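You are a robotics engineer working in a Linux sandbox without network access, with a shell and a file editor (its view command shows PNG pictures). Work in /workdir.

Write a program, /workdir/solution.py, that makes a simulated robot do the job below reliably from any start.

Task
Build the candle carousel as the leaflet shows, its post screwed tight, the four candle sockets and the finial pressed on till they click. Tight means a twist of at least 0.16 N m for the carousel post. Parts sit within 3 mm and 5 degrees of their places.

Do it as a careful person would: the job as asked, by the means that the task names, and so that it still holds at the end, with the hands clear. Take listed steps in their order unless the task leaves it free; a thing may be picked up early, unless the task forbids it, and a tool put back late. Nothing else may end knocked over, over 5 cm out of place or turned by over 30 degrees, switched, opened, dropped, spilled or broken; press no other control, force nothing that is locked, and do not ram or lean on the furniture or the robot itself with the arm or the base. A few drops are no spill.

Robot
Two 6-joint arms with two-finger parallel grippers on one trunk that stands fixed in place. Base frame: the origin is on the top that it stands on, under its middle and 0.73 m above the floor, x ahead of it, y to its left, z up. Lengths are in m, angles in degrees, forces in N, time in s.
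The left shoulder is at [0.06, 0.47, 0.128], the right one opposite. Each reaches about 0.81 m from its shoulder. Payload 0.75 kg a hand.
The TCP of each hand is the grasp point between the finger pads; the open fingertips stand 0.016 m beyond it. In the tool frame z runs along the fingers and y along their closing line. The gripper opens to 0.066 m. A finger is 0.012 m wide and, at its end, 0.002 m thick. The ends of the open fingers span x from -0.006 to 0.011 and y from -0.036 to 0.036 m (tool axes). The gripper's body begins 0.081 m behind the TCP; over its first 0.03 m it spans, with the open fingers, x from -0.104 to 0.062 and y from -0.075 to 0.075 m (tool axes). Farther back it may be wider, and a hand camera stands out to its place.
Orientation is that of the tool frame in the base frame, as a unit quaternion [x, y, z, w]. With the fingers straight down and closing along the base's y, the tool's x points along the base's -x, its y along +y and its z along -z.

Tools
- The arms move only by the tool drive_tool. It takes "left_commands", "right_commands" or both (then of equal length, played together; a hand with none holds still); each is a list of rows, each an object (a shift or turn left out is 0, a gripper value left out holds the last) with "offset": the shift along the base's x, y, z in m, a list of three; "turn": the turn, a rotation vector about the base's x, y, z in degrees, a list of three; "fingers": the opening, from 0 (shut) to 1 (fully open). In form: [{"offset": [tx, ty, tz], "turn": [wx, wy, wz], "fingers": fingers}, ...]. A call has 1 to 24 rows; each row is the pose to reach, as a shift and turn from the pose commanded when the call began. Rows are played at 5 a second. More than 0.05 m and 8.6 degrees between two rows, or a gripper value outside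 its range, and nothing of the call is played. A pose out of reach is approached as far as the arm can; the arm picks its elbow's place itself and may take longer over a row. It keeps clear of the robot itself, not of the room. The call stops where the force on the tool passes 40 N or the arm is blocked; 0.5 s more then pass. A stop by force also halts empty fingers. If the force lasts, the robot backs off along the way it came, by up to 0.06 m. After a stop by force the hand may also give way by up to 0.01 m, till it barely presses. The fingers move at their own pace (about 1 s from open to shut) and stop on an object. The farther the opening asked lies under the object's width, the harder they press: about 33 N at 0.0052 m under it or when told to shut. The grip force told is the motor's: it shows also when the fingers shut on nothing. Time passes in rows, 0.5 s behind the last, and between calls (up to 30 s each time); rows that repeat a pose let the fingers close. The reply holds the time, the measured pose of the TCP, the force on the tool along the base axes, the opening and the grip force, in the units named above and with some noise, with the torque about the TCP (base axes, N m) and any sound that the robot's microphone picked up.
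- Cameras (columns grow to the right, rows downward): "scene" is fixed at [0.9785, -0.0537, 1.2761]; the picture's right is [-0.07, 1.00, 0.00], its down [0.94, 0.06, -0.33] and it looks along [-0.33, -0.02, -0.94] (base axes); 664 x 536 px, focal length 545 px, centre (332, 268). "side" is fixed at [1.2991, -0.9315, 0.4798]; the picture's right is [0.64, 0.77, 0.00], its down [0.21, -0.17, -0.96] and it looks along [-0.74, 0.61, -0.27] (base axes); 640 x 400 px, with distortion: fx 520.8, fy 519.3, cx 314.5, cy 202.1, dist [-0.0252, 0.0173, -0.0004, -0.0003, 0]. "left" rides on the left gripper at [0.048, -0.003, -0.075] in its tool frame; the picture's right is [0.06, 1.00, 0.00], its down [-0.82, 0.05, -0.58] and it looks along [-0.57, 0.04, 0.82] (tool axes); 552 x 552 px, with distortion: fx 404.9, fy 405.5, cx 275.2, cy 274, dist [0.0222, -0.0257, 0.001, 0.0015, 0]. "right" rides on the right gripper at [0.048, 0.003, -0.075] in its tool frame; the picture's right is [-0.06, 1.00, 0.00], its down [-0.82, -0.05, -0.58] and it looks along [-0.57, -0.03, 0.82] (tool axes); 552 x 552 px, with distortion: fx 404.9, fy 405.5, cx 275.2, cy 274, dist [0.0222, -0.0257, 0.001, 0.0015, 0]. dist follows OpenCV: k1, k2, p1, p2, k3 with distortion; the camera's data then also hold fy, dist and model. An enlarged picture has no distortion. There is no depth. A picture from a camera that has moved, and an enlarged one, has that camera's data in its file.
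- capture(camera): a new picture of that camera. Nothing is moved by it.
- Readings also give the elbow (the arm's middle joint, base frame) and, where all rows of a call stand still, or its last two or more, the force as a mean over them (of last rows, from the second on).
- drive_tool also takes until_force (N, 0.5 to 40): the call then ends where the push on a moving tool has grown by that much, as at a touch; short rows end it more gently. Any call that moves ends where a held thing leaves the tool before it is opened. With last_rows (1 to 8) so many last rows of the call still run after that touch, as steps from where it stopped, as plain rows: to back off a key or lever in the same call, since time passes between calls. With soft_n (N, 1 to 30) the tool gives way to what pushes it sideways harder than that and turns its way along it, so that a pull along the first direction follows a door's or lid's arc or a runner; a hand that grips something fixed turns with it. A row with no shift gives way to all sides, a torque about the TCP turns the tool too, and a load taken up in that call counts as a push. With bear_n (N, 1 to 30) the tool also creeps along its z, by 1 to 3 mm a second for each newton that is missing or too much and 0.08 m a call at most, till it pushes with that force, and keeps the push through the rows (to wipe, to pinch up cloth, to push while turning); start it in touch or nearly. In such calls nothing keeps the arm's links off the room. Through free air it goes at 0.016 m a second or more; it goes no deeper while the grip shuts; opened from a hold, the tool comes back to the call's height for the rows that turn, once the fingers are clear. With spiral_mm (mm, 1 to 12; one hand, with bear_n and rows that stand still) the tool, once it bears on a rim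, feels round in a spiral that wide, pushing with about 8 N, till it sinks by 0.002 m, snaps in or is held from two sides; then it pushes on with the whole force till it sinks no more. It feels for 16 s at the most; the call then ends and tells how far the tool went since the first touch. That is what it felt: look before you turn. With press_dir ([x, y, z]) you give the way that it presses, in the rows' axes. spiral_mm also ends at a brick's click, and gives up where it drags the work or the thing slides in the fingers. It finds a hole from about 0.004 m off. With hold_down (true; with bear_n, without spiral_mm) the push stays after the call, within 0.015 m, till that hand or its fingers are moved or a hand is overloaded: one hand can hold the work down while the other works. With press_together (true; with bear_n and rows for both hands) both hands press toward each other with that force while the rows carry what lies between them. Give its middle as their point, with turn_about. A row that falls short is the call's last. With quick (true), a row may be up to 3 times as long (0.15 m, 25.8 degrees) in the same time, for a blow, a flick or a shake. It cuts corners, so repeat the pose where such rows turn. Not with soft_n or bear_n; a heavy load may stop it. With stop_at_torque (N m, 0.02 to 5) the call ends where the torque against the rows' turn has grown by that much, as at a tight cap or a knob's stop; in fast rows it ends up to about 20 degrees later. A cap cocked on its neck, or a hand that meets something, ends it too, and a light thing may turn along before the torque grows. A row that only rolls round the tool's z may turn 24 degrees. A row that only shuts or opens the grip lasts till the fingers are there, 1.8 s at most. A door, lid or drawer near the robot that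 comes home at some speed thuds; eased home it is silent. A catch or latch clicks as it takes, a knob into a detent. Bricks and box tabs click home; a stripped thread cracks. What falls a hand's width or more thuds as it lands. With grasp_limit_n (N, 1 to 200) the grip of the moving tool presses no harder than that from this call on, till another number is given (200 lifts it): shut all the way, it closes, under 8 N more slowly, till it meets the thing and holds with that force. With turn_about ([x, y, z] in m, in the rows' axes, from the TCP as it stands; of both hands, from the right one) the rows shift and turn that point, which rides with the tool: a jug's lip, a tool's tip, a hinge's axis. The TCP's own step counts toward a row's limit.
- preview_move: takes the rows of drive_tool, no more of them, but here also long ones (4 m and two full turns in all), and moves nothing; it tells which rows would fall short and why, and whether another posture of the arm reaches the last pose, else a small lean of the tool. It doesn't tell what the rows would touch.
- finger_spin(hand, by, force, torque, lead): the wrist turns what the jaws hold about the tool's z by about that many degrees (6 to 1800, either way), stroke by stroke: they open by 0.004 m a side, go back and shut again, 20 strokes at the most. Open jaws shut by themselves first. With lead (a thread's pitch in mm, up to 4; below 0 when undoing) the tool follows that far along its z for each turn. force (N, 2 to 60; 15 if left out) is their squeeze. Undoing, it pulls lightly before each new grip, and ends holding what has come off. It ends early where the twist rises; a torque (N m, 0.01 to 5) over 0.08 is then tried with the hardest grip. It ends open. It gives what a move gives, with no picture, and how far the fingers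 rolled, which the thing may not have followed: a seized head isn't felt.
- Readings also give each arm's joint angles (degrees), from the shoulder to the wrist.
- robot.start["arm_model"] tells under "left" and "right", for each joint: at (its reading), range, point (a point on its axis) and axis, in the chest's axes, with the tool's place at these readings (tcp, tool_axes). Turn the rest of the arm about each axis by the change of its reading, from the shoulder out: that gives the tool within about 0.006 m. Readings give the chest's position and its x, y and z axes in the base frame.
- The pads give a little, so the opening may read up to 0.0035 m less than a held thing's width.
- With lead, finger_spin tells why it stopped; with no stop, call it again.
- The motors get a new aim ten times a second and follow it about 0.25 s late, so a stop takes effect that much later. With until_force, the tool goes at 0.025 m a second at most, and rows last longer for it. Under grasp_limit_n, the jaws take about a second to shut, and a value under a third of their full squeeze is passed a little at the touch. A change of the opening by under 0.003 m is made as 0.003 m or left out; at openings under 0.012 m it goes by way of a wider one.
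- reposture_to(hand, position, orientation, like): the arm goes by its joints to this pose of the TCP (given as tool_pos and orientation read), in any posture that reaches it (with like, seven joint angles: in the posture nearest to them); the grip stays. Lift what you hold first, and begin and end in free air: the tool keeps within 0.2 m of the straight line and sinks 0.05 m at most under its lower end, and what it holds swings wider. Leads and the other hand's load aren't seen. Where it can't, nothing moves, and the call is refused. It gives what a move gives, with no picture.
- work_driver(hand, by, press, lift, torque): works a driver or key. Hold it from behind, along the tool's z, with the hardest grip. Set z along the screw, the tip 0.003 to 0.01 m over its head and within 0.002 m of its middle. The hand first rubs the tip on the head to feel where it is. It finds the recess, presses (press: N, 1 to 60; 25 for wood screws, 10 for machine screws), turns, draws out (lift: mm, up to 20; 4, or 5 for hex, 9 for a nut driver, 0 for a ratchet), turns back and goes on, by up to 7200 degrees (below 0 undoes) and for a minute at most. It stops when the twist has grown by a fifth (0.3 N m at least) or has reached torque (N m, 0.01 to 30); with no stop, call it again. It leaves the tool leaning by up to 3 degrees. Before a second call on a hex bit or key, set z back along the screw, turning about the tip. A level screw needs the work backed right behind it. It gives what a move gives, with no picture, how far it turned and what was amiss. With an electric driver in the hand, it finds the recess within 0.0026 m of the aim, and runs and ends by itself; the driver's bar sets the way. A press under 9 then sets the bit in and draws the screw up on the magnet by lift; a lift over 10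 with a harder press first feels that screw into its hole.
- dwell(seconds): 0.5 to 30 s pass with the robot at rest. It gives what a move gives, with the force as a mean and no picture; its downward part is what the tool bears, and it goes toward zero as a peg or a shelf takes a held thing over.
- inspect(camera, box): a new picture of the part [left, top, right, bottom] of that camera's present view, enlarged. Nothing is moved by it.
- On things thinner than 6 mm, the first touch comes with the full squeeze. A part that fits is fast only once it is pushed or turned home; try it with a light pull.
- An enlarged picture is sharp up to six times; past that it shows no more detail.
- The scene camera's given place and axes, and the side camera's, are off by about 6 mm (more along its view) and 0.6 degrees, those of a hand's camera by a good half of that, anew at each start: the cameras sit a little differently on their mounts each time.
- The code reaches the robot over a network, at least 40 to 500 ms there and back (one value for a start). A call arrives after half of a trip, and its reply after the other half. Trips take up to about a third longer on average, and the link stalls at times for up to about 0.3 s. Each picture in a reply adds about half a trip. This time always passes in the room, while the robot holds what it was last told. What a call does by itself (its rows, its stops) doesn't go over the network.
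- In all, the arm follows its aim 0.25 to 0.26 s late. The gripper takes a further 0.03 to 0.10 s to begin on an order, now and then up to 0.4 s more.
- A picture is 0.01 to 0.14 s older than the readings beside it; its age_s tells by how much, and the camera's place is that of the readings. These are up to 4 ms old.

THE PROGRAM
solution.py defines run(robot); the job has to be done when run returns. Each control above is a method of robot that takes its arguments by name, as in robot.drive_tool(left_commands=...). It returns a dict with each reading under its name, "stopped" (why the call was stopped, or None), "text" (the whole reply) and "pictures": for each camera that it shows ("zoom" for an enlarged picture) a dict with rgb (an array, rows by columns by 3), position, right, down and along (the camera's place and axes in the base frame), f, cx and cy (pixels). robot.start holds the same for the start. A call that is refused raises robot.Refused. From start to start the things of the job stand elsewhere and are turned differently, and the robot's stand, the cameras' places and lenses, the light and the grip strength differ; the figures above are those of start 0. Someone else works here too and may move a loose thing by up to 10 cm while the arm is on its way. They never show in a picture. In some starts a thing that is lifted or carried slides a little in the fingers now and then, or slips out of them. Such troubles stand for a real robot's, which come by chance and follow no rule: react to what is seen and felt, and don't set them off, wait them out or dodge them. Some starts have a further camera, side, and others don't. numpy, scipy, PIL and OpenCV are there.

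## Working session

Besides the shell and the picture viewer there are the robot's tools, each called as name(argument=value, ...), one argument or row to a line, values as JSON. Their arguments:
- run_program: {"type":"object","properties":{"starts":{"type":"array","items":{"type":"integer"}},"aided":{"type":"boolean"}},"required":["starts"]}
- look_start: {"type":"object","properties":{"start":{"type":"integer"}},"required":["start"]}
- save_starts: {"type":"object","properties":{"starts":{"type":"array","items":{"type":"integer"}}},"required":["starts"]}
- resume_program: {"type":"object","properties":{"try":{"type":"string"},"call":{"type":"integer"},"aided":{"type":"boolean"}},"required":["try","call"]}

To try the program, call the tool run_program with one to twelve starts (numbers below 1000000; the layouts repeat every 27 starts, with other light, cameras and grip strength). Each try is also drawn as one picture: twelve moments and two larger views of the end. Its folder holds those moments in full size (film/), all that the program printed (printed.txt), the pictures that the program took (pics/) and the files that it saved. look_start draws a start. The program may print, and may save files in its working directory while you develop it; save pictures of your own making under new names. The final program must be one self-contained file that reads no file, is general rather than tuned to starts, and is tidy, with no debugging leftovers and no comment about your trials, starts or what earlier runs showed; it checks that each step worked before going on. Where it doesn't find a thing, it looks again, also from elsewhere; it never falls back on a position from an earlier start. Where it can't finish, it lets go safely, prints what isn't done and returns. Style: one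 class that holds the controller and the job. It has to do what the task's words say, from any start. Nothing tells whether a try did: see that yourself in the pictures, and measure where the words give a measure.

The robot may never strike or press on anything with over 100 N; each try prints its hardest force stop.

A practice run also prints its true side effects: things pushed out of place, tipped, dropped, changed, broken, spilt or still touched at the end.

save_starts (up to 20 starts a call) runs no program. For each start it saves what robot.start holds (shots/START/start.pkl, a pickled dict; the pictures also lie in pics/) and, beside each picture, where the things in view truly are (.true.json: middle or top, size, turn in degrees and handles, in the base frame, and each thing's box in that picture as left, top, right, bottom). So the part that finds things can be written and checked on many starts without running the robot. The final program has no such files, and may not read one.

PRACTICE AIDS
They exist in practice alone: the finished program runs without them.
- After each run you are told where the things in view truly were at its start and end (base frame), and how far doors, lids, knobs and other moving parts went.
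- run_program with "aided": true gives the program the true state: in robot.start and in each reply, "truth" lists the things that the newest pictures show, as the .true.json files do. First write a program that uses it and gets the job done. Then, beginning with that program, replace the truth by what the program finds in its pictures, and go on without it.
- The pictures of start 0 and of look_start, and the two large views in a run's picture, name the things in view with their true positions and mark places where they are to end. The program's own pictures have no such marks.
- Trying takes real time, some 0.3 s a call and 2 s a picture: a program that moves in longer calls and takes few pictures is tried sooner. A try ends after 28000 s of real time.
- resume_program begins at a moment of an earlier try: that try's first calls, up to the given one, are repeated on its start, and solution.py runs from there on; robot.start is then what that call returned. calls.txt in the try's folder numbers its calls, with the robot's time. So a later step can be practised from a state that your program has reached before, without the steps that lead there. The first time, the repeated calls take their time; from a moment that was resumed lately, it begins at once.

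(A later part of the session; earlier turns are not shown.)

```bash
cd /workdir/dev; cat p1.py p2.py
```

```text
"""Builds the candle carousel with two soft arms.

The arms and cameras are first calibrated on the carousel's base.  Parts are found by colour,
measured by fitting their outlines to pictures, and steered onto their seats in small steps.
Lengths are in metres and angles in radians, but the shapes are drawn in millimetres.
"""
import itertools
from types import SimpleNamespace

import cv2
import numpy as np
from scipy.optimize import least_squares
from scipy.spatial import ConvexHull, cKDTree
from scipy.spatial.transform import Rotation

MM = 1e-3
DEG = np.pi / 180
UP = np.array([0.0, 0.0, 1.0])
norm = np.linalg.norm


class Record(SimpleNamespace):
    """Named values; two records are equal only if they are the same one."""
    __eq__, __hash__ = object.__eq__, object.__hash__


class Setback(Exception):
    """A step did not work; the job looks again and makes another attempt."""


# ---------------------------------------------------------------------------- poses

def spin(vector):
    return cv2.Rodrigues(np.asarray(vector, float))[0]


def spin_of(matrix):
    return Rotation.from_matrix(matrix[:3, :3]).as_rotvec()


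def about_y(angle):
    c, s = np.cos(angle), np.sin(angle)
    return np.array([[c, 0, s], [0, 1, 0], [-s, 0, c]])


def about_z(angle):
    c, s = np.cos(angle), np.sin(angle)
    return np.array([[c, -s, 0], [s, c, 0], [0, 0, 1]])


def frame(rotation=np.eye(3), position=(0, 0, 0)):
    pose = np.eye(4)
    pose[:3, :3], pose[:3, 3] = rotation, position
    return pose


def inverse(pose):
    return frame(pose[:3, :3].T, -pose[:3, :3].T @ pose[:3, 3])


def apply(pose, points):
    return np.asarray(points) @ pose[:3, :3].T + pose[:3, 3]


def shifted(pose, offset):
    return frame(pose[:3, :3], pose[:3, 3] + offset)


def nudged(pose, change):
    """The pose shifted by change[:3] and turned about its own origin by change[3:]."""
    return frame(spin(change[3:]) @ pose[:3, :3], pose[:3, 3] + change[:3])


def difference(pose, origin):
    """The change that nudges origin to pose."""
    return np.r_[pose[:3, 3] - origin[:3, 3], spin_of(pose[:3, :3] @ origin[:3, :3].T)]


def unit(vector):
    return vector / norm(vector, axis=-1, keepdims=True)


def angle_between(a, b):
    return np.arctan2(norm(np.cross(a, b)), np.dot(a, b))


def swing(a, b):
    """The shortest rotation that takes direction a to direction b."""
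    axis = np.cross(a, b)
    return spin(axis / max(norm(axis), 1e-12) * angle_between(a, b))


def bearing(vector):
    return np.arctan2(vector[1], vector[0])


def polar(radius, angle, height=0.0):
    return np.array([radius * np.cos(angle), radius * np.sin(angle), height])


# ---------------------------------------------------------------------------- arms

SHOULDERS = {"left": np.array([0.06, 0.47, 0.128]), "right": np.array([0.06, -0.47, 0.128])}
JOINT_SIGNS = {"left": np.array([-1, 1, 1, -1, 1, -1]), "right": np.ones(6)}
UPPER_ARM = np.array([0.06, 0.0, 0.3])
FOREARM, HAND = 0.3, 0.1997
# The limits keep the elbow bent and the wrist off its singularity.
LOWEST = np.array([-120, -70, 31, -160, 13, -167]) * DEG
HIGHEST = np.array([120, 66, 160, 160, 119, 167]) * DEG


def chain(side, joints):
    """Frames of the upper arm, the forearm, the wrist and the tool."""
    upper = frame(about_z(joints[0]) @ about_y(joints[1]), SHOULDERS[side])
    fore = upper @ frame(about_y(joints[2]), UPPER_ARM)
    wrist = fore @ frame(about_z(joints[3]) @ about_y(joints[4]), UP * FOREARM)
    return upper, fore, wrist, wrist @ frame(about_z(joints[5]), UP * HAND)


def forward(side, joints):
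    return chain(side, joints)[-1]


def jacobian(side, joints):
    upper, fore, wrist, tool = chain(side, joints)
    axes = np.array([UP, upper[:3, 1], fore[:3, 1], fore[:3, 2], wrist[:3, 1], wrist[:3, 2]])
    pivots = np.array([link[:3, 3] for link in (upper, upper, fore, wrist, wrist, wrist)])
    return np.c_[np.cross(axes, tool[:3, 3] - pivots), axes].T


def joint_change(side, joints, tool, spread):
    """The small change of joint angles, of about a spread at most, that brings the tool to a pose."""
    scale = np.repeat([1 / (0.05 * MM), 1 / (0.04 * DEG)], 3)
    slopes = np.vstack([jacobian(side, joints) * scale[:, None], np.eye(6) / spread])
    misfit = np.r_[difference(tool, forward(side, joints)) * scale, np.zeros(6)]
    return np.linalg.lstsq(slopes, misfit, rcond=None)[0]


def backward(side, tool, grace=0.0):
    """Joint angles for a tool pose, or None where it is out of reach."""
    x, y, z = tool[:3, 3] - HAND * tool[:3, 2] - SHOULDERS[side]
    upper, crook = np.hypot(UPPER_ARM[0], UPPER_ARM[2]), np.arctan2(UPPER_ARM[0], UPPER_ARM[2])
    cosine = (x * x + y * y + z * z - upper ** 2 - FOREARM ** 2) / (2 * upper * FOREARM)
    if abs(cosine) >= 1:
        return None
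    bend = np.arccos(cosine)
    waist = np.arctan2(y, x)
    pitch = np.arctan2(np.hypot(x, y), z) - np.arctan2(FOREARM * np.sin(bend), upper + FOREARM * cosine)
    rest = (about_z(waist) @ about_y(pitch + bend)).T @ tool[:3, :3]
    joints = np.array([waist, pitch - crook, bend + crook, np.arctan2(rest[1, 2], rest[0, 2]),
                       np.arccos(min(rest[2, 2], 1)), np.arctan2(rest[2, 1], -rest[2, 0])])
    return joints if (joints > LOWEST - grace).all() and (joints < HIGHEST + grace).all() else None


def pointing(azimuth, lean, roll=0.0):
    """Tool axes with the fingers leaning out of straight down; without roll the camera is below."""
    return about_z(azimuth) @ about_y(np.pi - lean) @ about_z(roll)


# ---------------------------------------------------------------------------- shapes

def ring(radius, height, count=24):
    angles = np.linspace(0, 2 * np.pi, count, endpoint=False)
    return polar(radius, angles, np.full(count, height)).T


def lathe(*profile, at=(0, 0, 0)):
    """A solid of revolution from (radius, height) corners, listed outward and upward."""
    corners = np.array(profile, float) * MM
    sides = np.diff(corners, axis=0)
    lengths = norm(sides, axis=1)
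    turns = (np.diff(np.arctan2(sides[:, 1], sides[:, 0])) + np.pi) % (2 * np.pi) - np.pi
    at = np.array(at, float) * MM
    middle = (corners[:, 1].min() + corners[:, 1].max()) / 2
    return Record(round=True, at=at, corners=corners, sides=sides, lengths=lengths, turns=turns,
                  normals=np.c_[sides[:, 1], -sides[:, 0]] / lengths[:, None],
                  pieces=[np.vstack([ring(*a), ring(*b)]) + at for a, b in zip(corners, corners[1:])],
                  centre=at + UP * middle, radius=norm(corners - [0, middle], axis=1).max())


def block(points):
    """The convex solid around some points."""
    hull = ConvexHull(np.array(points, float) * MM)
    edges = [(hull.points[np.delete(corners, k)], hull.equations[[face, other], :3])
             for face, corners in enumerate(hull.simplices) for k, other in enumerate(hull.neighbors[face])
             if other > face and hull.equations[face, :3] @ hull.equations[other, :3] < 0.9999]
    vertices = hull.points[hull.vertices]
    centre = (vertices.min(0) + vertices.max(0)) / 2
    return Record(round=False, vertices=vertices, pieces=[vertices], faces=hull.points[hull.simplices],
                  planes=np.unique(hull.equations.round(7), axis=0),
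                  ends=np.array([edge[0] for edge in edges]), normals=np.array([edge[1] for edge in edges]),
                  centre=centre, radius=norm(vertices - centre, axis=1).max())


def box(xs, ys, zs):
    return list(itertools.product(xs, ys, zs))


def drum(radius, *heights):
    return [point for height in heights for point in ring(radius * 1.02, height, 12)]


def surface(solid, step):
    """Points about a step apart all over a solid."""
    points = []
    if solid.round:
        for corner, side, length in zip(solid.corners, solid.sides, solid.lengths):
            for radius, z in np.linspace(corner, corner + side, int(length / step) + 1, endpoint=False):
                points.append(ring(radius, z, int(2 * np.pi * radius / step) + 4) + solid.at)
        points.append([solid.at + UP * solid.corners[-1, 1]])
    else:
        for face in solid.faces:
            count = int(norm(face - np.roll(face, 1, 0), axis=1).max() / step) + 1
            shares = np.array([(i, j, count - i - j) for i in range(count + 1) for j in range(count + 1 - i)])
            points.append(shares @ face / count)
    points = np.vstack(points)
    return points[np.unique(np.round(points / (0.6 * step)), axis=0, return_index=True)[1]]


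def lathe_edges(solid, eye, step):
    eye = eye - solid.at
    distance = np.hypot(eye[0], eye[1]) + 1e-9
    level = (solid.normals * solid.corners[:-1]).sum(1) - solid.normals[:, 1] * eye[2]
    rows = []
    for j, (corner, side, normal) in enumerate(zip(solid.corners, solid.sides, solid.normals)):
        if abs(level[j]) < abs(normal[0]) * distance:
            count = max(1, round(solid.lengths[j] / step))
            places = corner + side * (np.arange(count)[:, None] + 0.5) / count
            for angle in np.arccos(level[j] / normal[0] / distance) * np.array([-1, 1]):
                rows.append(np.c_[places, np.tile([angle, -normal[1], 0, normal[0], *normal, 1], (count, 1))])
        if j and corner[0] > 0:
            angles = np.linspace(0, 2 * np.pi, max(12, int(2 * np.pi * corner[0] / step)), endpoint=False)
            before, after = (solid.normals[k, 0] * distance * np.cos(angles) > level[k] for k in (j - 1, j))
            rim = (before != after) & (solid.turns[j - 1] > 0)
            seen = rim | (before & after & (abs(solid.turns[j - 1]) > 28 * DEG))
            row = np.tile([*corner, 0, 0, 1, 0, *unit(solid.normals[j - 1] + normal), 0], (len(angles), 1))
            row[:, 2], row[:, 8] = angles, rim
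            rows.append(row[seen])
    radius, z, angle, outward, around, upward, normal_r, normal_z, rim = np.vstack(rows).T
    c, s = np.cos(angle + bearing(eye)), np.sin(angle + bearing(eye))
    return (np.c_[radius * c, radius * s, z] + solid.at,
            np.c_[outward * c - around * s, outward * s + around * c, upward],
            np.c_[normal_r * c, normal_r * s, normal_z], rim > 0)


def block_edges(solid, eye, step):
    facing = np.einsum("efk,ek->ef", solid.normals, eye - solid.ends[:, 0]) > 0
    sharp = (solid.normals[:, 0] * solid.normals[:, 1]).sum(1) < np.cos(28 * DEG)
    rim = facing[:, 0] != facing[:, 1]
    sides = solid.ends[:, 1] - solid.ends[:, 0]
    counts = np.maximum(1, np.round(norm(sides, axis=1) / step)).astype(int) * (rim | (facing[:, 0] & sharp))
    edge = np.repeat(np.arange(len(counts)), counts)
    share = np.concatenate([(np.arange(count) + 0.5) / max(count, 1) for count in counts])
    return (solid.ends[edge, 0] + sides[edge] * share[:, None], unit(sides[edge]),
            unit(solid.normals[edge].sum(1)), rim[edge])


def edges(solid, eye, step):
    """Points on a solid's edges as an eye sees them, with tangents, normals and silhouette flags."""
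    return (lathe_edges if solid.round else block_edges)(solid, eye, step)


def hides(solid, points, eye):
    """Which of the points a solid hides from an eye."""
    if not solid.round:
        start = points @ solid.planes[:, :3].T + solid.planes[:, 3]
        end = solid.planes[:, :3] @ eye + solid.planes[:, 3]
        cut = start / (start - end + 1e-15)
        enter, leave = np.where(start > 0, cut, 0).max(1), np.where(end > 0, cut, 1).min(1)
        return (enter < leave) & ~((start > 0) & (end > 0)).any(1)
    origin, way = points - solid.at, unit(eye - points)
    normal_r, normal_z = solid.normals.T
    level = (solid.normals * solid.corners[:-1]).sum(1) - normal_z * origin[:, 2:]
    slope = -normal_z * way[:, 2:]
    a = normal_r ** 2 * (way[:, :2] ** 2).sum(1, keepdims=True) - slope ** 2
    b = normal_r ** 2 * (origin[:, :2] * way[:, :2]).sum(1, keepdims=True) - level * slope
    c = normal_r ** 2 * (origin[:, :2] ** 2).sum(1, keepdims=True) - level ** 2
    root = np.sqrt(np.maximum(b * b - a * c, 0))
    a[np.abs(a) < 1e-12] = 1e-12
    hidden = np.zeros(len(points), bool)
    for t in ((-b - root) / a, (-b + root) / a):
        r = np.hypot(origin[:, :1] + t * way[:, :1], origin[:, 1:2] + t * way[:, 1:2]) - solid.corners[:-1, 0]
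        z = origin[:, 2:] + t * way[:, 2:] - solid.corners[:-1, 1]
        share = (r * solid.sides[:, 0] + z * solid.sides[:, 1]) / solid.lengths ** 2
        on_side = (share >= 0) & (share <= 1) & (np.abs(r * normal_r + z * normal_z) < 1e-6)
        hidden |= (on_side & (t > 1e-4) & (t < norm(eye - points, axis=1)[:, None])).any(1)
    return hidden


def visible(points, eye, bodies):
    """Which of the points none of the bodies hides from an eye."""
    seen = np.ones(len(points), bool)
    for body in bodies:
        back = inverse(body.pose)
        local, origin = apply(back, points), apply(back, eye)
        ways = unit(local - origin)
        for solid in body.shape.solids:
            offset = solid.centre - origin
            near = np.flatnonzero(seen & (offset @ offset - (ways @ offset) ** 2 < solid.radius ** 2))
            if len(near):
                seen[near] = ~hides(solid, local[near], origin)
    return seen


def make_shape(name, solids, blocks=(), **facts):
    """Solids are what a camera sees; the cloud and the convex blocks serve to avoid collisions."""
    return Record(name=name, solids=solids, cloud=np.vstack([surface(solid, 4 * MM) for solid in solids]),
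                  blocks=[block(points) for points in blocks], height=max(np.vstack(s.pieces)[:, 2].max() for s in solids),
                  area=np.pi * solids[0].corners[:, 0].max() ** 2, margin=0.0, **facts)


def pegs(radius, height, circle, angles, level):
    return [lathe((radius + 0.3, 0), (radius, 0), (radius, height - 1), (radius - 1, height), (0, height),
                  at=polar(circle, angle * DEG, level)) for angle in angles]


def blade(angle):
    outline = [(10, 3.1), (72.5, 13.0), (76.5, 12.3), (79.2, 9.8), (80, 6.5)]
    points = [(x, side * y, z) for x, y in outline for side in (-1, 1) for z in (-1, 1)]
    return block(apply(frame(about_z(angle * DEG) @ spin([28 * DEG, 0, 0]), UP * 8.0), points))


# grip: height and width of the place to hold; tilt: how the part lies when it is not standing.
BASE = make_shape("base", [lathe((0, 0), (95, 0), (98, 3.7), (98, 11.2), (95, 16), (0, 16)),
                           *pegs(4, 7, 78, (45, 135, 225, 315), 16), *pegs(2.9, 10, 0, [0], 16)],
                  colour="wood", period=90 * DEG, tilt=None)
SOCKET = make_shape("socket", [lathe((0, 8), (5, 8), (5, 0), (8, 0), (7, 4), (8, 8.5), (15, 11), (15, 12.05),
                                     (10, 11.3), (10, 26), (8.2, 26), (8.2, 14), (0, 14))],
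                    [drum(8, 0) + drum(15, 11.5) + drum(10, 26)],
                    colour="brass", period=0, tilt=106 * DEG, grip=(22 * MM, 20 * MM))
POST = make_shape("post", [lathe((0, 0), (12.9, 0), (12.9, 10.3), (11, 14), (3.95, 14), (3.95, 141.6), (3.45, 142.1),
                                 (2.35, 142.1), (2.35, 151), (1.4, 152), (0, 152))],
                  [drum(13, 0, 14), drum(4, 0, 152)],
                  colour="brass", period=0, tilt=93.5 * DEG, grip=(45 * MM, 8 * MM))
TURNTABLE = make_shape("turntable", [lathe((0, 0), (53, 0), (54, 1), (54, 4), (53, 5), (0, 5)),
                                     lathe((9.3, 5), (9, 5), (9, 99.6), (6.5, 99.6), (6.5, 110), (5.8, 111),
                                           (4.45, 111), (4.45, 90), (0, 90)),
                                     *pegs(3, 9, 42, (30, 150, 270), 5)],
                       [drum(54, 0, 5) + drum(45, 14), drum(9, 0, 111)],
                       colour="white", period=120 * DEG, tilt=None, grip=(78 * MM, 18 * MM))
FIGURE = make_shape("figure", [lathe((0, 0), (9, 0), (9, 11.7), (8.05, 24.1), (5.15, 28.1), (0, 28.1)),
                               lathe((0, 28.1), (7.55, 28.1), (7.55, 29.3), (0, 29.3)),
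                               lathe(*[(6.5 * np.sin(a), 35.6 - 6.5 * np.cos(a)) for a in np.linspace(0, np.pi, 11)])],
                    [drum(9, 0, 20) + drum(6, 42)],
                    colour="blue", period=0, tilt=94 * DEG, grip=(14 * MM, 18 * MM))
CANDLE = make_shape("candle", [lathe((0, 0), (7, 0), (7, 47), (2, 52), (0, 52)),
                               lathe((0.65, 52), (0.65, 59), (0, 59))],
                    [drum(7, 0, 47) + drum(1, 59)],
                    colour="red", period=0, tilt=90 * DEG, grip=(34 * MM, 14 * MM))
WHEEL = make_shape("wheel", [lathe((0, 12), (7, 12), (7, 0), (13, 0), (13, 2.5), (10.5, 6), (10.5, 10), (13, 13.5),
                                   (13, 26), (4.5, 26), (4.5, 13), (0, 13)), *map(blade, range(0, 360, 45))],
                   [drum(80, 1, 15), drum(13, 0, 26)],
                   colour="wood", period=45 * DEG, tilt=None, grip=(22 * MM, 26 * MM))
FINIAL = make_shape("finial", [lathe((0, 0), (7.45, 0), (7.45, 12.5), (5.1, 14.4), (8.45, 18), (8.45, 22), (4, 26.9),
                                     (1, 31.9), (0, 32))],
                    [drum(7.5, 0) + drum(8.5, 20) + drum(1, 32)],
                    colour="brass", period=0, tilt=87 * DEG, grip=(17 * MM, 16.9 * MM))


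# The leaflet's order, and for each part the seats that it offers: guest, place, depth of the fit.
ORDER = [SOCKET, POST, TURNTABLE, FIGURE, CANDLE, WHEEL, FINIAL]
SEATS = {BASE: [(SOCKET, polar(78, angle * DEG, 16), 7) for angle in (45, 135, 225, 315)] + [(POST, UP * 16, 10)],
         SOCKET: [(CANDLE, UP * 14, 12)],
         POST: [(TURNTABLE, UP * 14, 138), (WHEEL, UP * 113.6, 38.4), (FINIAL, UP * 142.1, 10)],
         TURNTABLE: [(FIGURE, polar(42, angle * DEG, 5), 9) for angle in (30, 150, 270)]}


def limb(margin, *corners):
    """A piece of the robot, with the room that it needs around it."""
    blocks = [block(points) for points in corners]
    return Record(solids=blocks, blocks=blocks, cloud=np.vstack([solid.vertices for solid in blocks]), margin=margin * MM)


WIDEST = 66 * MM
PAD = np.array([3.0, 0.0, 10.0]) * MM
PALM = limb(3, box((-22, 20), (-78, 78), (-97, -75)), box((20, 62), (-17, 17), (-95, -72)),
            [(x, y, z) for x, z in ((-40, -97), (-105, -97), (-117, -115), (-100, -135), (-40, -135)) for y in (-27, 27)],
            box((-42, 22), (-32, 32), (-200, -97)))
FINGERS = [limb(0.5, *[[(x, side * y, z) for z, xs, ys in sections for x in xs for y in ys] for sections in (
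    ((15, (-2, 8), (0, 3)), (0, (-7, 12), (0.5, 10)), (-52, (-29, 29), (3, 27))),
    ((-52, (-23, 23), (2, 33)), (-75, (-23, 23), (2, 33))))]) for side in (-1, 1)]
LINKS = [limb(4, box((-18, 18), (-18, 18), (60, 300)), box((-20, 85), (-40, 40), (275, 325))),
         limb(4, box((-22, 22), (-25, 25), (0, 200)), box((-30, 30), (-36, 36), (200, 325)))]


def limbs(side, joints, opening):
    """The two fingers, the palm and the links of an arm as bodies."""
    upper, fore, _, tool = chain(side, joints)
    poses = [tool @ frame(position=(0, way * opening / 2, 0)) for way in (-1, 1)] + [tool, upper, fore]
    return [Record(shape=shape, pose=pose) for shape, pose in zip([*FINGERS, PALM, *LINKS], poses)]
```

```bash
cd /workdir/dev; cat p3.py p4.py
```

```text
# ---------------------------------------------------------------------------- pictures

def camera_pose(picture):
    u, _, v = np.linalg.svd(np.array([picture["right"], picture["down"], picture["along"]]).T)
    return frame(u @ v, picture["position"])


def make_view(picture, pose):
    """A picture without distortion, with its lens and the pose of its camera."""
    lens = np.array([[picture["f"], 0, picture["cx"] - 0.5],
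                     [0, picture.get("fy", picture["f"]), picture["cy"] - 0.5], [0, 0, 1]])
    rgb = np.ascontiguousarray(picture["rgb"])
    if "dist" in picture:
        rgb = cv2.undistort(rgb, lens, np.array(picture["dist"], float))
    return Record(image=cv2.GaussianBlur(rgb.astype(np.float32), (0, 0), 0.8), lens=lens, pose=pose,
                  hands=[], doubt=FIXED, edge_maps=None)


def project(view, points):
    local = apply(inverse(view.pose), points)
    return local[..., :2] / local[..., 2:] * np.diag(view.lens)[:2] + view.lens[:2, 2]


def back_project(view, pixels, height):
    """The points at a height that show at some pixels."""
    flat = (np.asarray(pixels, float) - view.lens[:2, 2]) / np.diag(view.lens)[:2]
    rays = flat @ view.pose[:3, :2].T + view.pose[:3, 2]
    return view.pose[:3, 3] + rays * (height - view.pose[2, 3]) / rays[..., 2:]


def in_picture(view, points, border=4):
    pixels = project(view, points)
    inside = ((pixels > border) & (pixels < np.array(view.image.shape[1::-1]) - 1 - border)).all(-1)
    return inside & (apply(inverse(view.pose), points)[..., 2] > 0.02)


def pixels_per_metre(view, point):
    return view.lens[0, 0] / norm(point - view.pose[:3, 3])


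def contour(view, body, others=()):
    """The edge points of a body that a view should show, with their normals in the picture."""
    eye = view.pose[:3, 3]
    scale = pixels_per_metre(view, body.pose[:3, 3])
    step = 4 / scale
    found = [edges(solid, apply(inverse(body.pose), eye), step) for solid in body.shape.solids]
    points, tangents, normals, rim = (np.concatenate(column) for column in zip(*found))
    points, tangents, normals = apply(body.pose, points), tangents @ body.pose[:3, :3].T, normals @ body.pose[:3, :3].T
    keep = np.flatnonzero(in_picture(view, points))
    keep = keep[visible(points[keep] + normals[keep] * 0.12 * MM, eye, [body, *others, *view.hands])]
    points, pixels = points[keep], project(view, points[keep])
    along = project(view, points + tangents[keep] * 0.1 * MM) - pixels
    length = norm(along, axis=1) + 1e-12
    weights = np.clip(length / (0.1 * MM * scale), 0, 1) * np.where(rim[keep], 1, 0.6)
    return Record(points=points, pixels=pixels, across=along[:, ::-1] * [-1, 1] / length[:, None],
                  weights=weights, scale=scale)


def seek_edges(view, outline, reach):
    """For each contour point, how many pixels across it the nearest clear edge lies, and how clear it is."""
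    stride = max(1.0, reach / 12)
    steps = np.arange(-int(reach / stride) - 3, int(reach / stride) + 4) * stride
    image = view.image if stride < 1.5 else cv2.GaussianBlur(view.image, (0, 0), stride * 0.6)
    lines = outline.pixels[:, None] + outline.across[:, None] * steps[:, None]
    profiles = 0
    for aside in np.array([-1.5, 0, 1.5]) * stride:
        places = (lines + (outline.across[:, ::-1] * [-aside, aside])[:, None]).astype(np.float32)
        profiles = profiles + cv2.remap(image, places, None, cv2.INTER_LINEAR, borderMode=cv2.BORDER_REPLICATE) / 3
    slopes = norm(profiles[:, 2:] - profiles[:, :-2], axis=2)
    middle = slopes[:, 1:-1]
    peaks = (middle >= slopes[:, :-2]) & (middle > slopes[:, 2:])
    strength = peaks * np.clip((middle - 4) / 16, 0, 1) * np.sqrt(middle / slopes.max(1, keepdims=True).clip(1))
    best = (strength * np.exp(-0.5 * (steps[2:-2] / (0.6 * reach)) ** 2)).argmax(1)
    row = np.arange(len(best))
    before, at, after = (slopes[row, best + k] for k in range(3))
    fine = 0.5 * (before - after) / np.minimum(before - 2 * at + after, -1e-6)
    return steps[best + 2] + stride * np.clip(fine, -1, 1), strength[row, best]


def best_shift(view, outline, reach):
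    """The shift of up to reach pixels that lays a contour on edges of its own directions, and its score."""
    directions = 8
    if view.edge_maps is None:
        image = cv2.GaussianBlur(view.image, (0, 0), 1.0)
        dx, dy = cv2.Sobel(image, -1, 1, 0) / 4, cv2.Sobel(image, -1, 0, 1) / 4
        xx, xy, yy = (dx * dx).sum(2), (dx * dy).sum(2), (dy * dy).sum(2)
        strength, angle = np.clip((np.sqrt(xx + yy) - 2.5) / 14, 0, 1), 0.5 * np.arctan2(2 * xy, xx - yy)
        view.edge_maps = [cv2.GaussianBlur(strength * np.cos(angle - k * np.pi / directions) ** 8, (0, 0), 1.5)
                          for k in range(directions)]
    reach = int(reach) + 1
    size = 2 * reach + 1
    maps = [np.pad(edge_map, reach) for edge_map in view.edge_maps]
    bins = np.round(bearing(outline.across.T) / np.pi * directions).astype(int) % directions
    scores = np.zeros((size, size), np.float32)
    for (x, y), k, weight in zip(np.round(outline.pixels).astype(int), bins, outline.weights.astype(np.float32)):
        scores += weight * maps[k][y:y + size, x:x + size]
    _, score, _, place = cv2.minMaxLoc(scores)
    return np.array(place, float) - reach, score / outline.weights.sum()


def doubt(level, height, tilt, turn):
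    """How far a pose may be off: millimetres sideways and in height, degrees in tilt and turn."""
    return np.array([level * MM, level * MM, height * MM, tilt * DEG, tilt * DEG, turn * DEG])


FIXED = doubt(1e-3, 1e-3, 1e-4, 1e-4)


def fit(views, bodies, others=(), search=0.0, reaches=(2.0, 1.2, 0.7, 0.4, 0.25, 0.25)):
    """Moves bodies and cameras, as far as their doubts allow, till the contours lie on the pictures' edges.

    With search, each contour is first shifted as a whole by up to that many metres.  Each body is
    told its match, the share of its contours that found an edge, and the covariance of its pose.
    """
    things = [*bodies, *views]
    starts = [thing.pose for thing in things]
    stiffness = np.concatenate([thing.doubt for thing in things]) ** -2.0
    for reach in ([None] if search else []) + list(reaches):
        rows = []
        for (i, body), (j, view) in itertools.product(enumerate(bodies), enumerate(views, len(bodies))):
            outline = contour(view, body, [other for other in (*bodies, *others) if other is not body])
            if outline.weights.sum() < 8:
                continue
            pixels = max(2.0, (reach or 1.0) * MM * outline.scale)
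            if reach:
                offsets, clear = seek_edges(view, outline, pixels)
            else:
                shift, score = best_shift(view, outline, search * outline.scale)
                offsets, clear = outline.across @ shift, score ** 2
            local = apply(inverse(view.pose), outline.points)
            pull = outline.across * np.diag(view.lens)[:2] / local[:, 2:]
            pull = np.c_[pull, -(pull * local[:, :2]).sum(1) / local[:, 2]] @ view.pose[:3, :3].T
            slopes = np.zeros((len(pull), len(stiffness)))
            slopes[:, 6 * i:6 * i + 6] = np.c_[pull, np.cross(outline.points - body.pose[:3, 3], pull)]
            slopes[:, 6 * j:6 * j + 6] = -np.c_[pull, np.cross(outline.points - view.pose[:3, 3], pull)]
            spread = np.full(len(pull), max(0.5, pixels / 4))
            rows.append((slopes, offsets, outline.weights, clear + 0 * spread, spread, np.full(len(pull), i)))
        for body in bodies:
            body.match, body.covariance = 0.0, np.diag(body.doubt ** 2)
        if not rows:
            return
        slopes, offsets, weights, clear, spread, owners = (np.concatenate(column) for column in zip(*rows))
        strain = np.concatenate([difference(thing.pose, start) for thing, start in zip(things, starts)])
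        change = np.zeros(len(stiffness))
        for step in range(6):
            misfit = (offsets - slopes @ change) / spread if reach or step else 0
            trust = weights * clear / (1 + misfit ** 2) / (2 * spread) ** 2
            covariance = np.linalg.inv(slopes.T @ (slopes * trust[:, None]) + np.diag(stiffness))
            change = covariance @ (slopes.T @ (trust * offsets) - stiffness * strain)
        for thing, part in zip(things, change.reshape(-1, 6)):
            thing.pose = nudged(thing.pose, part)
    found = (clear > 0.05) & (np.abs(offsets - slopes @ change) < 2 * spread)
    for i, body in enumerate(bodies):
        body.match = weights[(owners == i) & found].sum() / (weights[owners == i].sum() + 1)
        body.covariance = covariance[6 * i:6 * i + 6, 6 * i:6 * i + 6]


# ---------------------------------------------------------------------------- finding things

CELL = 2 * MM
MAP_CORNER, MAP_SIZE = np.array([0.0, -0.8]), (500, 800)
BOARD = 10 * MM
RESTING = doubt(4, 0.3, 0.3, 15)


def make_body(shape, pose):
    return Record(shape=shape, pose=pose, doubt=RESTING, match=0.0)


def standing(body):
    return body.pose[2, 2] > np.cos(20 * DEG)


def resting_pose(shape, place, turn, lying=False):
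    """The pose of a part that stands or lies with its middle over a place on a flat top."""
    rotation = about_z(turn) @ about_y(shape.tilt if lying else 0)
    middle = rotation[:, 2] * shape.cloud[:, 2].max() / 2
    return frame(rotation, place - np.r_[middle[:2], (shape.cloud @ rotation[2]).min()])


def middle_of(body):
    return apply(body.pose, UP * body.shape.cloud[:, 2].max() / 2)


def cells(points):
    index = ((np.asarray(points)[..., :2] - MAP_CORNER) / CELL).astype(int)
    return index[..., 0].clip(0, MAP_SIZE[0] - 1), index[..., 1].clip(0, MAP_SIZE[1] - 1)


def cell_places(rows, columns, height):
    return np.stack([MAP_CORNER[0] + (rows + 0.5) * CELL, MAP_CORNER[1] + (columns + 0.5) * CELL,
                     np.full(np.shape(rows), height)], -1)


def colours(view):
    """Masks of the colours that matter, after balancing the picture on the green of the table."""
    red, green, blue = cv2.split(view.image)
    table = (green > 1.06 * red) & (green > 1.06 * blue) & (green > 1.15 * np.minimum(red, blue))
    gain = np.array([110, 140, 108]) / np.median(view.image[table], 0) if table.mean() > 0.02 else 1
    hue, depth, light = cv2.split(cv2.cvtColor((view.image * gain / 255).astype(np.float32), cv2.COLOR_RGB2HSV))
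    pale = (light > 0.64) & ~table
    return {"table": table,
            "board": (hue > 20) & (hue < 36) & (depth > 0.33) & (depth < 0.64) & (light > 0.25) & (light < 0.6),
            "wood": pale & (hue > 28) & (hue < 95) & (depth > 0.14) & (depth < 0.56),
            "white": pale & (depth < 0.14),
            "brass": (hue > 29) & (hue < 62) & (depth > 0.66) & (light > 0.15),
            "red": ((hue < 20) | (hue > 340)) & (depth > 0.5) & (light > 0.25),
            "blue": (hue > 190) & (hue < 245) & (depth > 0.33) & (light > 0.15)}


def patches(mask, least):
    """The connected patches of a mask with at least so many pixels, as (x, y) lists, largest first."""
    _, labels, stats, _ = cv2.connectedComponentsWithStats(mask.astype(np.uint8))
    areas = stats[1:, cv2.CC_STAT_AREA]
    return [np.argwhere(labels == k + 1)[:, ::-1].astype(np.int32) for k in np.argsort(-areas) if areas[k] >= least]


def stencil(view, pose, solids):
    """The silhouette of some solids as a small mask, and the pixel of its top left corner."""
    pieces = [project(view, apply(pose, piece)).clip(-2000, 3000) for solid in solids for piece in solid.pieces]
    corner = np.floor(np.vstack(pieces).min(0)).astype(int) - 4
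    mask = np.zeros(np.ceil(np.vstack(pieces).max(0) - corner).astype(int)[::-1] + 5, np.uint8)
    for piece in pieces:
        cv2.fillConvexPoly(mask, cv2.convexHull(np.round((piece - corner) * 16).astype(np.int32)), 1, shift=4)
    return mask, corner


def cover(view, bodies):
    """The pixels that show some bodies."""
    covered = np.zeros(view.image.shape[:2], np.uint8)
    for body in bodies:
        if in_picture(view, apply(body.pose, body.shape.cloud[::7]), 0).any():
            mask, corner = stencil(view, body.pose, body.shape.solids)
            covered |= cv2.warpAffine(mask, np.c_[np.eye(2), corner], covered.shape[::-1], flags=cv2.INTER_NEAREST)
    return cv2.dilate(covered, np.ones((5, 5))) > 0


def match_colour(view, evidence, shape, pose, reach):
    """Slides a part's silhouette over the evidence for its colour; gives gain, share and the shifted pose."""
    mask, corner = stencil(view, pose, shape.solids if shape is WHEEL else shape.solids[:1])
    template = 1.5 * mask - 0.5 * cv2.dilate(mask, np.ones((5, 5)))
    window = cv2.warpAffine(evidence, np.c_[np.eye(2), reach - corner], tuple(np.add(mask.shape[::-1], 2 * reach)),
                            flags=cv2.INTER_NEAREST)
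    _, gain, _, place = cv2.minMaxLoc(cv2.matchTemplate(window, template.astype(np.float32), cv2.TM_CCORR))
    middle = middle_of(Record(shape=shape, pose=pose))
    moved = back_project(view, project(view, middle) + place - reach, middle[2])
    return gain, gain / template.clip(0).sum(), shifted(pose, moved - middle)


def find_turn(view, group, others, span, step=2.5 * DEG):
    """Turns a group of bodies about the first one's axis, within a span, to where it best fits the picture."""
    hub = group[0].pose
    local = [inverse(hub) @ body.pose for body in group]
    best = (-1.0, [body.pose for body in group])
    for turn in sorted(np.arange(-span / 2, span / 2, step), key=abs):
        for body, pose in zip(group, local):
            body.pose = hub @ frame(about_z(turn)) @ pose
        outlines = [contour(view, body, others) for body in group]
        score = sum((best_shift(view, line, 0)[1] - 0.2) * line.weights.sum() for line in outlines if len(line.points))
        best = max(best, (score, [body.pose for body in group]), key=lambda entry: entry[0])
    for body, pose in zip(group, best[1]):
        body.pose = pose


def settle_on(view, body, ground):
    """Slides a body along its line of sight till it rests on the ground."""
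    middle = middle_of(body)
    rise = ground.height[cells(middle)] - apply(body.pose, body.shape.cloud)[:, 2].min()
    body.pose = shifted(body.pose, back_project(view, project(view, middle), middle[2] + rise) - middle)


def explain(view, patch, evidence, shapes, ground, known):
    """The body that best explains a patch of colour, or None."""
    pixel = patch.mean(0)
    place = back_project(view, pixel, BOARD)
    if not ground.near_table[cells(place)]:
        return None
    area = len(patch) / pixels_per_metre(view, place) ** 2
    guesses = []
    for shape in shapes:
        if area < 0.2 * shape.area:
            continue
        attitudes = [(turn, False) for turn in (np.arange(0, 45, 5) * DEG if shape is WHEEL else [0])]
        attitudes += [(turn, True) for turn in np.arange(0, 360, 8 if shape is POST else 20) * DEG if shape.tilt]
        for turn, lying in attitudes:
            body = make_body(shape, resting_pose(shape, place, turn, lying))
            middle = middle_of(body)
            body.pose = shifted(body.pose, back_project(view, pixel, middle[2]) - middle)
            body.gain, body.share, body.pose = match_colour(view, evidence, shape, body.pose,
                                                            int(np.ptp(patch, axis=0).max() / 2) + 2)
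            if body.share > 0.35:
                guesses.append(body)
    guesses.sort(key=lambda guess: -guess.gain)
    guesses = [body for body in guesses[:5] if body.gain > 0.75 * guesses[0].gain]
    for body in guesses:
        settle_on(view, body, ground)
        fit([view], [body], known, reaches=(3, 2, 1.2))
        if body.shape in (BASE, TURNTABLE):
            find_turn(view, [body], known, body.shape.period)
            fit([view], [body], known, reaches=(2, 1.2))
        body.gain, body.share, _ = match_colour(view, evidence, body.shape, body.pose, 1)
    return max((body for body in guesses if body.match > 0.4 and body.share > 0.4),
               key=lambda body: body.gain * body.match, default=None)


def evidence_for(masks, colour, covered):
    """Per pixel: 1 for the colour, less than 0 against it, 0 where something else is known to be."""
    against = np.where(masks["table"] | masks["board"], -1.0, -0.3)
    return (np.where(masks[colour], 1.0, against) * ~covered).astype(np.float32)


def spot(view, shapes, ground, known):
    """The bodies of some shapes that a view shows apart from the known ones."""
    masks, found = colours(view), []
    covered = cover(view, [*known, *view.hands])
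    inner = np.array(view.image.shape[1::-1]) - 2
    for colour in ("wood", "white", "red", "blue", "brass"):
        wanted = [shape for shape in shapes if shape.colour == colour]
        if not wanted:
            continue
        least = 0.2 * min(shape.area for shape in wanted) * (view.lens[0, 0] / view.pose[2, 3]) ** 2
        closed = cv2.morphologyEx(masks[colour].astype(np.uint8), cv2.MORPH_CLOSE, np.ones((3, 3))) > 0
        queue = patches(closed & ~covered, least)
        while queue:
            patch = queue.pop(0)
            patch = patch[~covered[patch[:, 1], patch[:, 0]]]
            if len(patch) < least or patch.min() < 2 or (patch.max(0) >= inner).any():
                continue
            body = explain(view, patch, evidence_for(masks, colour, covered), wanted, ground, [*known, *found])
            if body:
                found.append(body)
                covered |= cover(view, [body])
                queue.append(patch)
    return found


def map_ground(view):
    """The table and the boards on it as a height map, from a view of the whole."""
    masks = colours(view)
    rows, columns = np.indices(MAP_SIZE)

    def from_above(colour, height, grain):
        pixels = project(view, cell_places(rows, columns, height)).astype(np.float32)
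        seen = cv2.remap(masks[colour].astype(np.float32), pixels, None, cv2.INTER_LINEAR) > 0.5
        return cv2.morphologyEx(seen.astype(np.uint8), cv2.MORPH_OPEN, np.ones((grain, grain)))

    green = patches(from_above("table", 0.0, 5), 0.02 / CELL ** 2)
    if not green:
        raise Setback("the table is not in sight")
    table, boards = np.zeros(MAP_SIZE, np.uint8), np.zeros(MAP_SIZE, np.uint8)
    cv2.fillConvexPoly(table, cv2.convexHull(np.vstack(green)), 1)
    for patch in patches(from_above("board", BOARD, 3) & cv2.erode(table, np.ones((5, 5))), 0.015 / CELL ** 2):
        cv2.fillConvexPoly(boards, np.round(cv2.boxPoints(cv2.minAreaRect(patch))).astype(np.int32), 1)
    rim = np.nonzero(boards - cv2.erode(boards, np.ones((3, 3))))
    return Record(height=boards * BOARD, rim=cell_places(*rim, BOARD - 3 * MM)[::2],
                  near_table=cv2.dilate(table, np.ones((25, 25))) > 0,
                  flat=(cv2.erode(table - boards * table, np.ones((25, 25))) | cv2.erode(boards, np.ones((25, 25)))) > 0)


def obstacle(name, points, pose, step):
    solid = block(np.array(points) / MM)
    return make_body(Record(name=name, solids=[solid], cloud=surface(solid, step)), pose)


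def find_leaflet(view, ground):
    """The leaflet on its stand as an obstacle, found by its lower edge; none if it is not there."""
    for patch in patches(colours(view)["white"], 500):
        corners = back_project(view, cv2.approxPolyDP(cv2.convexHull(patch), 3, True)[:, 0], 0.0)
        start, end = max(zip(corners, np.roll(corners, -1, 0)),
                         key=lambda edge: abs(edge[1][1] - edge[0][1]) * (edge[0][0] + edge[1][0]))
        width = norm(end - start)
        if width > 0.2 and ground.near_table[cells((start + end) / 2)]:
            side = [(0.002, 0.0), (-0.155, 0.255), (-0.16, 0.252), (-0.003, 0.0)]
            points = [(x, y, z) for x, z in side for y in (-width / 2, width / 2)]
            turn = bearing((end - start) * np.sign(end[1] - start[1])) - np.pi / 2
            return [obstacle("leaflet", points, frame(about_z(turn), (start + end) / 2), 8 * MM)]
    return []


def find_rack(candles):
    """The rack as an obstacle, known by the row of candles that stands in it."""
    feet = [candle.pose[:3, 3] for candle in candles if standing(candle)]
    feet = [foot for foot in feet if any(0.03 < norm(foot - other) < 0.055 for other in feet)]
    if not feet:
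        return []
    start, end = max(itertools.combinations(feet, 2), key=lambda pair: norm(pair[1] - pair[0]))
    points = box((-0.02, norm(end - start) + 0.02), (-0.015, 0.015), (0.0, 0.016))
    return [obstacle("rack", points, frame(about_z(bearing(end - start)), start), 4 * MM)]
```

```bash
cd /workdir/dev; cat p5.py p6.py
```

```text
# ---------------------------------------------------------------------------- planning

FAR = 0.04
STAND_OFF = 0.05
LIFT = 0.03
GAPE = 9 * MM
REGRASP = 3.0


def make_room(bodies, ground):
    """What an arm has to keep clear of."""
    points = np.vstack([ground.rim, *(apply(body.pose, body.shape.cloud) for body in bodies)])
    points = points[points[:, 2] > 2 * MM]
    return Record(bodies=bodies, points=points, squares=(points ** 2).sum(1), ground=ground)


def slack(room, bodies, least=FAR):
    """How much more room than they need some bodies have, up to a limit."""
    for body in bodies:
        for solid in body.shape.blocks:
            corners, centre = apply(body.pose, solid.vertices), apply(body.pose, solid.centre)
            reach = solid.radius + max(least, 0) + body.shape.margin
            near = room.points[room.squares - room.points @ (2 * centre) < reach ** 2 - centre @ centre]
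            gap = (corners[:, 2] - room.ground.height[cells(corners)]).min() + 1.5 * MM
            if len(near):
                normals = body.pose[:3, :3] @ solid.planes[:, :3].T
                gap = min(gap, (normals.T @ near.T + (solid.planes[:, 3] - body.pose[:3, 3] @ normals)[:, None]).max(0).min())
            least = min(least, gap - body.shape.margin)
    return least


def awkwardness(joints):
    """A cost for a posture: the elbow and the wrist should be bent, and the forearm not twisted."""
    _, _, elbow, twist, wrist, roll = joints / DEG
    return (max(0, 55 - elbow) / 20) ** 2 + (max(0, 32 - wrist) / 16) ** 2 + (twist / 70) ** 2 + (roll / 160) ** 2


def grasp(shape, lean):
    """The pose of the tool on a part, with the fingers leaning off the part's axis."""
    axes = pointing(0, lean)
    return frame(axes, UP * shape.grip[0] - axes @ PAD)


def squared(pose):
    """The pose turned about its z axis till its y axis is level."""
    axis = pose[:3, 2]
    return frame(about_z(bearing(axis)) @ about_y(angle_between(axis, UP)), pose[:3, 3])


def backed_off(tool, distance):
    return shifted(tool, -distance * tool[:3, 2])


def best_hold(side, grip, body, rise, room, skews=(0,)):
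    """The best way for an arm to have a grip on a body, to come and go, and to raise it; None if there is none."""
    pose, ways, best = squared(body.pose), [], None
    upright = abs(pose[2, 2]) > np.cos(30 * DEG)
    grip = frame(about_z(np.pi / 2 - bearing(grip[:3, 1]))) @ grip
    for turn, skew in itertools.product(*((range(0, 360, 12), [0]) if upright else ((0, -10, 10, 180, 170, 190), skews))):
        tool = pose @ frame(about_z(turn * DEG)) @ grip
        tool = nudged(tool @ frame(position=PAD), [0, 0, 0, 0, 0, skew * DEG]) @ frame(position=-PAD)
        joints = backward(side, tool) if tool[2, 2] < -np.cos(67 * DEG) else None
        if joints is not None:
            ways.append((awkwardness(joints) + 2 * (1 + tool[2, 2]) ** 2 + 20 * tool[2, 1] ** 2 + abs(skew) / 4, tool, joints))
    for cost, tool, joints in sorted(ways, key=lambda way: way[0]):
        if best and cost > best.cost:
            break
        others = [backed_off(tool, STAND_OFF), backed_off(tool, STAND_OFF / 3), shifted(tool, UP * rise)]
        postures = [joints] + [backward(side, other) for other in others]
        least = 4 * MM if all(posture is not None for posture in postures) else 0
        for posture in postures:
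            if least > 0:
                least = slack(room, limbs(side, posture, body.shape.grip[1] + GAPE), least)
        if least > 0:
            cost += ((4 * MM - least) / (3 * MM)) ** 2 + awkwardness(postures[-1]) / 3
            if not best or cost < best.cost:
                best = Record(side=side, grip=grip, tool=tool, joints=joints, cost=cost, slack=least)
    return best


def all_holds(body, rise, room, choices=None, skews=(0,)):
    """The best hold on a body for each arm and lean that has one."""
    choices = itertools.product(SHOULDERS, range(-175, 180, 5)) if choices is None else choices
    found = {(side, lean): best_hold(side, grasp(body.shape, lean * DEG), body, rise, room, skews) for side, lean in choices}
    return {choice: hold for choice, hold in found.items() if hold}


def best_carry(here, there):
    """The cheapest pair of holds with the same arm and lean, as (cost, first hold, second hold)."""
    pairs = [(here[choice].cost + there[choice].cost + (choice[1] < 10), here[choice], there[choice])
             for choice in here if choice in there]
    return min(pairs, key=lambda pair: pair[0], default=(np.inf, None, None))


def lifted(side, joints, height):
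    """The posture with the tool raised to a height, drawn in toward the shoulder as far as needed."""
    tool = forward(side, joints)
    for pull in np.arange(0, 0.25, 0.01):
        posture = backward(side, shifted(tool, polar(-pull, joints[0], max(0, height - tool[2, 3]))), 3 * DEG)
        if posture is not None:
            return posture
    return joints


def straight(side, start, end):
    """Postures that take the tool along a straight line."""
    change = difference(end, start)
    count = int(max(norm(change[:3]) / 0.01, norm(change[3:]) / (4 * DEG))) + 1
    postures = [backward(side, nudged(start, change * (k + 1) / count), 9 * DEG) for k in range(count)]
    if any(posture is None for posture in postures):
        raise Setback("a place is out of reach")
    return postures


def spaced(side, route, pace, turn=5 * DEG):
    """Postures along a route, evenly spaced so that no step of the tool is longer than a pace or a turn."""
    fine = np.vstack([np.linspace(a, b, int(np.abs(b - a).max() / (3 * DEG)) + 1, endpoint=False)
                      for a, b in zip(route, route[1:])] + [route[-1]])
    poses = [forward(side, joints) for joints in fine]
    steps = [difference(b, a) for a, b in zip(poses, poses[1:])]
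    marks = np.cumsum([0] + [max(norm(step[:3]) / pace, norm(step[3:]) / turn, 1e-9) for step in steps])
    return np.array([np.interp(np.linspace(0, marks[-1], int(marks[-1]) + 2), marks, column) for column in fine.T]).T


def find_route(side, start, end, slack_at, wanted):
    """The lowest way from one posture to another that keeps the wanted distance from things."""
    best = (-np.inf, None)
    ends = [(forward(side, joints)[:3, 3], slack_at(joints)) for joints in (start, end)]
    for height in (0.0, 0.12, 0.16, 0.2, 0.24, 0.28, 0.33, 0.38):
        route = [start, lifted(side, start, height), lifted(side, end, height), end]
        spare = FAR
        for joints in spaced(side, route, 0.015):
            place = forward(side, joints)[:3, 3]
            needed = min(wanted, *(free - 1 * MM + 0.1 * norm(place - point) for point, free in ends))
            free = slack_at(joints)
            spare = min(spare, free - needed if free > min(0, needed) else free - wanted - FAR)
            if spare < best[0]:
                break
        best = max(best, (spare, route), key=lambda entry: entry[0])
        if spare >= 0:
            break
    if best[0] < -wanted - FAR:
        raise Setback("there is no free way for the arm")
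    return best[1][1:]


def find_spots(ground, room):
    """Free places to set a part down: some between the arms and some near each of them."""
    places = cell_places(*np.nonzero(ground.flat[::8, ::8]), 0.0) * 8 - np.r_[7 * MAP_CORNER + 3.5 * CELL, 0]
    places[:, 2] = ground.height[cells(places)]
    above = room.points[room.points[:, 2] > ground.height[cells(room.points)] + 3 * MM]
    free = cKDTree(above[:, :2]).query(places[:, :2])[0]
    reach = np.array([norm(places[:, :2] - shoulder[:2], axis=1) for shoulder in SHOULDERS.values()])
    spots = []
    for count, remoteness in ((4, reach.max(0)), (2, abs(reach[0] - 0.42)), (2, abs(reach[1] - 0.42))):
        cost = np.where((free > 0.03) & (places[:, 0] > 0.3), remoteness - 3 * np.minimum(free, 0.06), np.inf)
        for _ in range(count):
            if np.isfinite(cost.min()):
                spots.append(places[cost.argmin()])
                cost[norm(places - spots[-1], axis=1) < 0.06] = np.inf
    return spots


def plan_carry(part, seats, room):
    """The first hold and the goal (a seat or a resting place) of the cheapest way to get a part seated."""
    here = all_holds(part, LIFT, room, skews=(0, -15, 15, -30, 30))
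    options, stations = [], []
    for seat in seats:
        cost, first, _ = best_carry(here, seat.holds)
        options.append((cost, first, seat))
    for lying in (False, True)[:1 + bool(part.shape.tilt)]:
        if not here or min(option[0] for option in options) < REGRASP * (1 + lying):
            break
        rest = make_room([body for body in room.bodies if body is not part], room.ground)
        for place, turn in itertools.product(find_spots(room.ground, rest), range(0, 360, 60) if lying else [0]):
            stop = Record(shape=part.shape, pose=resting_pose(part.shape, place, turn * DEG, lying), host=None, depth=0.0)
            if slack(rest, [make_body(part.shape, shifted(stop.pose, UP * 0.01))]) > 4 * MM:
                stop.holds = all_holds(stop, LIFT, rest, {choice for holds in (here, *(s.holds for s in seats)) for choice in holds})
                stop.ahead = min(best_carry(stop.holds, seat.holds)[0] for seat in seats) + REGRASP
                stations.append(stop)
        for stop in stations:
            ahead = min(stop.ahead, *(best_carry(stop.holds, other.holds)[0] + REGRASP + other.ahead for other in stations))
            cost, first, _ = best_carry(here, stop.holds)
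            options.append((cost + ahead, first, stop))
    return min(options, key=lambda option: option[0])


# ---------------------------------------------------------------------------- calibration

def calibration_postures(side, target, slack_at, count=9):
    """Safe postures whose pictures of a target tell the most about an arm, in a short order."""
    sight, random, choices = unit(np.array([-0.42, 0.0, 0.91])), np.random.default_rng(0), []
    for azimuth, lean, roll, distance in random.uniform((-80, -15, -100, 0.24), (80, 75, 100, 0.42), (3000, 4)):
        axes = pointing(bearing(target - SHOULDERS[side]) + azimuth * DEG, lean * DEG, roll * DEG)
        tool = frame(axes, target - axes @ (sight * distance + (0.048, 0, -0.075)))
        joints = backward(side, tool)
        if len(choices) < 150 and joints is not None and awkwardness(joints) < 2 and tool[2, 3] > 0.15 and slack_at(joints) > 0.055:
            slopes = np.c_[jacobian(side, joints) * 3 * DEG, np.vstack([axes, 0 * axes]) * 4 * MM]
            slopes[:3] += np.cross(slopes[3:].T, target - tool[:3, 3]).T
            choices.append((joints, np.c_[slopes / doubt(0.7, 0.7, 0.3, 0.3)[:, None], 15 * np.eye(6)[:, [0, 1, 5]]]))
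    known, chosen = np.eye(12), []
    for _ in range(min(count, len(choices))):
        k = np.argmax([np.linalg.slogdet(known + slopes.T @ slopes)[1] for _, slopes in choices])
        joints, slopes = choices.pop(k)
        known += slopes.T @ slopes
        chosen.append(joints)
    ordered = [chosen.pop(np.argmax([forward(side, joints)[2, 3] for joints in chosen]))]
    while chosen:
        ordered.append(chosen.pop(np.argmin(norm(np.array(chosen) - ordered[-1], axis=1))))
    return ordered


def sight_base(view, pose, others, search):
    """Where a view sees the base, in the camera's axes, and the weights of that; None if it does not."""
    body = make_body(BASE, pose)
    body.doubt = doubt(30, 30, 6, 6)
    if search:
        fit([view], [body], others, search, reaches=(14, 9, 6, 4, 2.5, 1.5))
        find_turn(view, [body], others, 30 * DEG, 1 * DEG)
    fit([view], [body], others, reaches=(2.5, 1.5, 1, 0.6, 0.4))
    if body.match < 0.5:
        return None
    covariance = body.covariance + np.diag(doubt(0.4, 0.4, 0.15, 0.15) ** 2)
    return Record(seen=inverse(view.pose) @ body.pose, weights=np.linalg.cholesky(np.linalg.inv(covariance)).T)


def solve_calibration(samples, base, eye):
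    """Joint offsets, camera mounts, the scene camera and the base that best explain sightings of the base."""
    spread = np.r_[np.tile(np.r_[np.full(6, 3 * DEG), doubt(4, 4, 0.4, 0.4)], 2), doubt(6, 10, 0.6, 0.6), doubt(50, 0.01, 0.01, 20)]

    def unpack(unknowns):
        *arms, scene, place = (unknowns * spread).reshape(6, 6)
        return dict(zip(SHOULDERS, (arms[:2], arms[2:]))), nudged(eye, scene), nudged(base, place)

    def misfit(unknowns):
        arms, scene, place = unpack(unknowns)
        rows = [unknowns]
        for sample in samples:
            camera = scene
            if sample.side:
                offsets, mount = arms[sample.side]
                camera = forward(sample.side, sample.reading + offsets) @ nudged(sample.mount, mount)
            errors = sample.weights @ difference(camera @ sample.seen, place)
            rows.append(errors / (1 + errors @ errors / 40) ** 0.25)
        return np.concatenate(rows)

    return unpack(least_squares(misfit, np.zeros(36), method="lm", ftol=1e-5).x)
```

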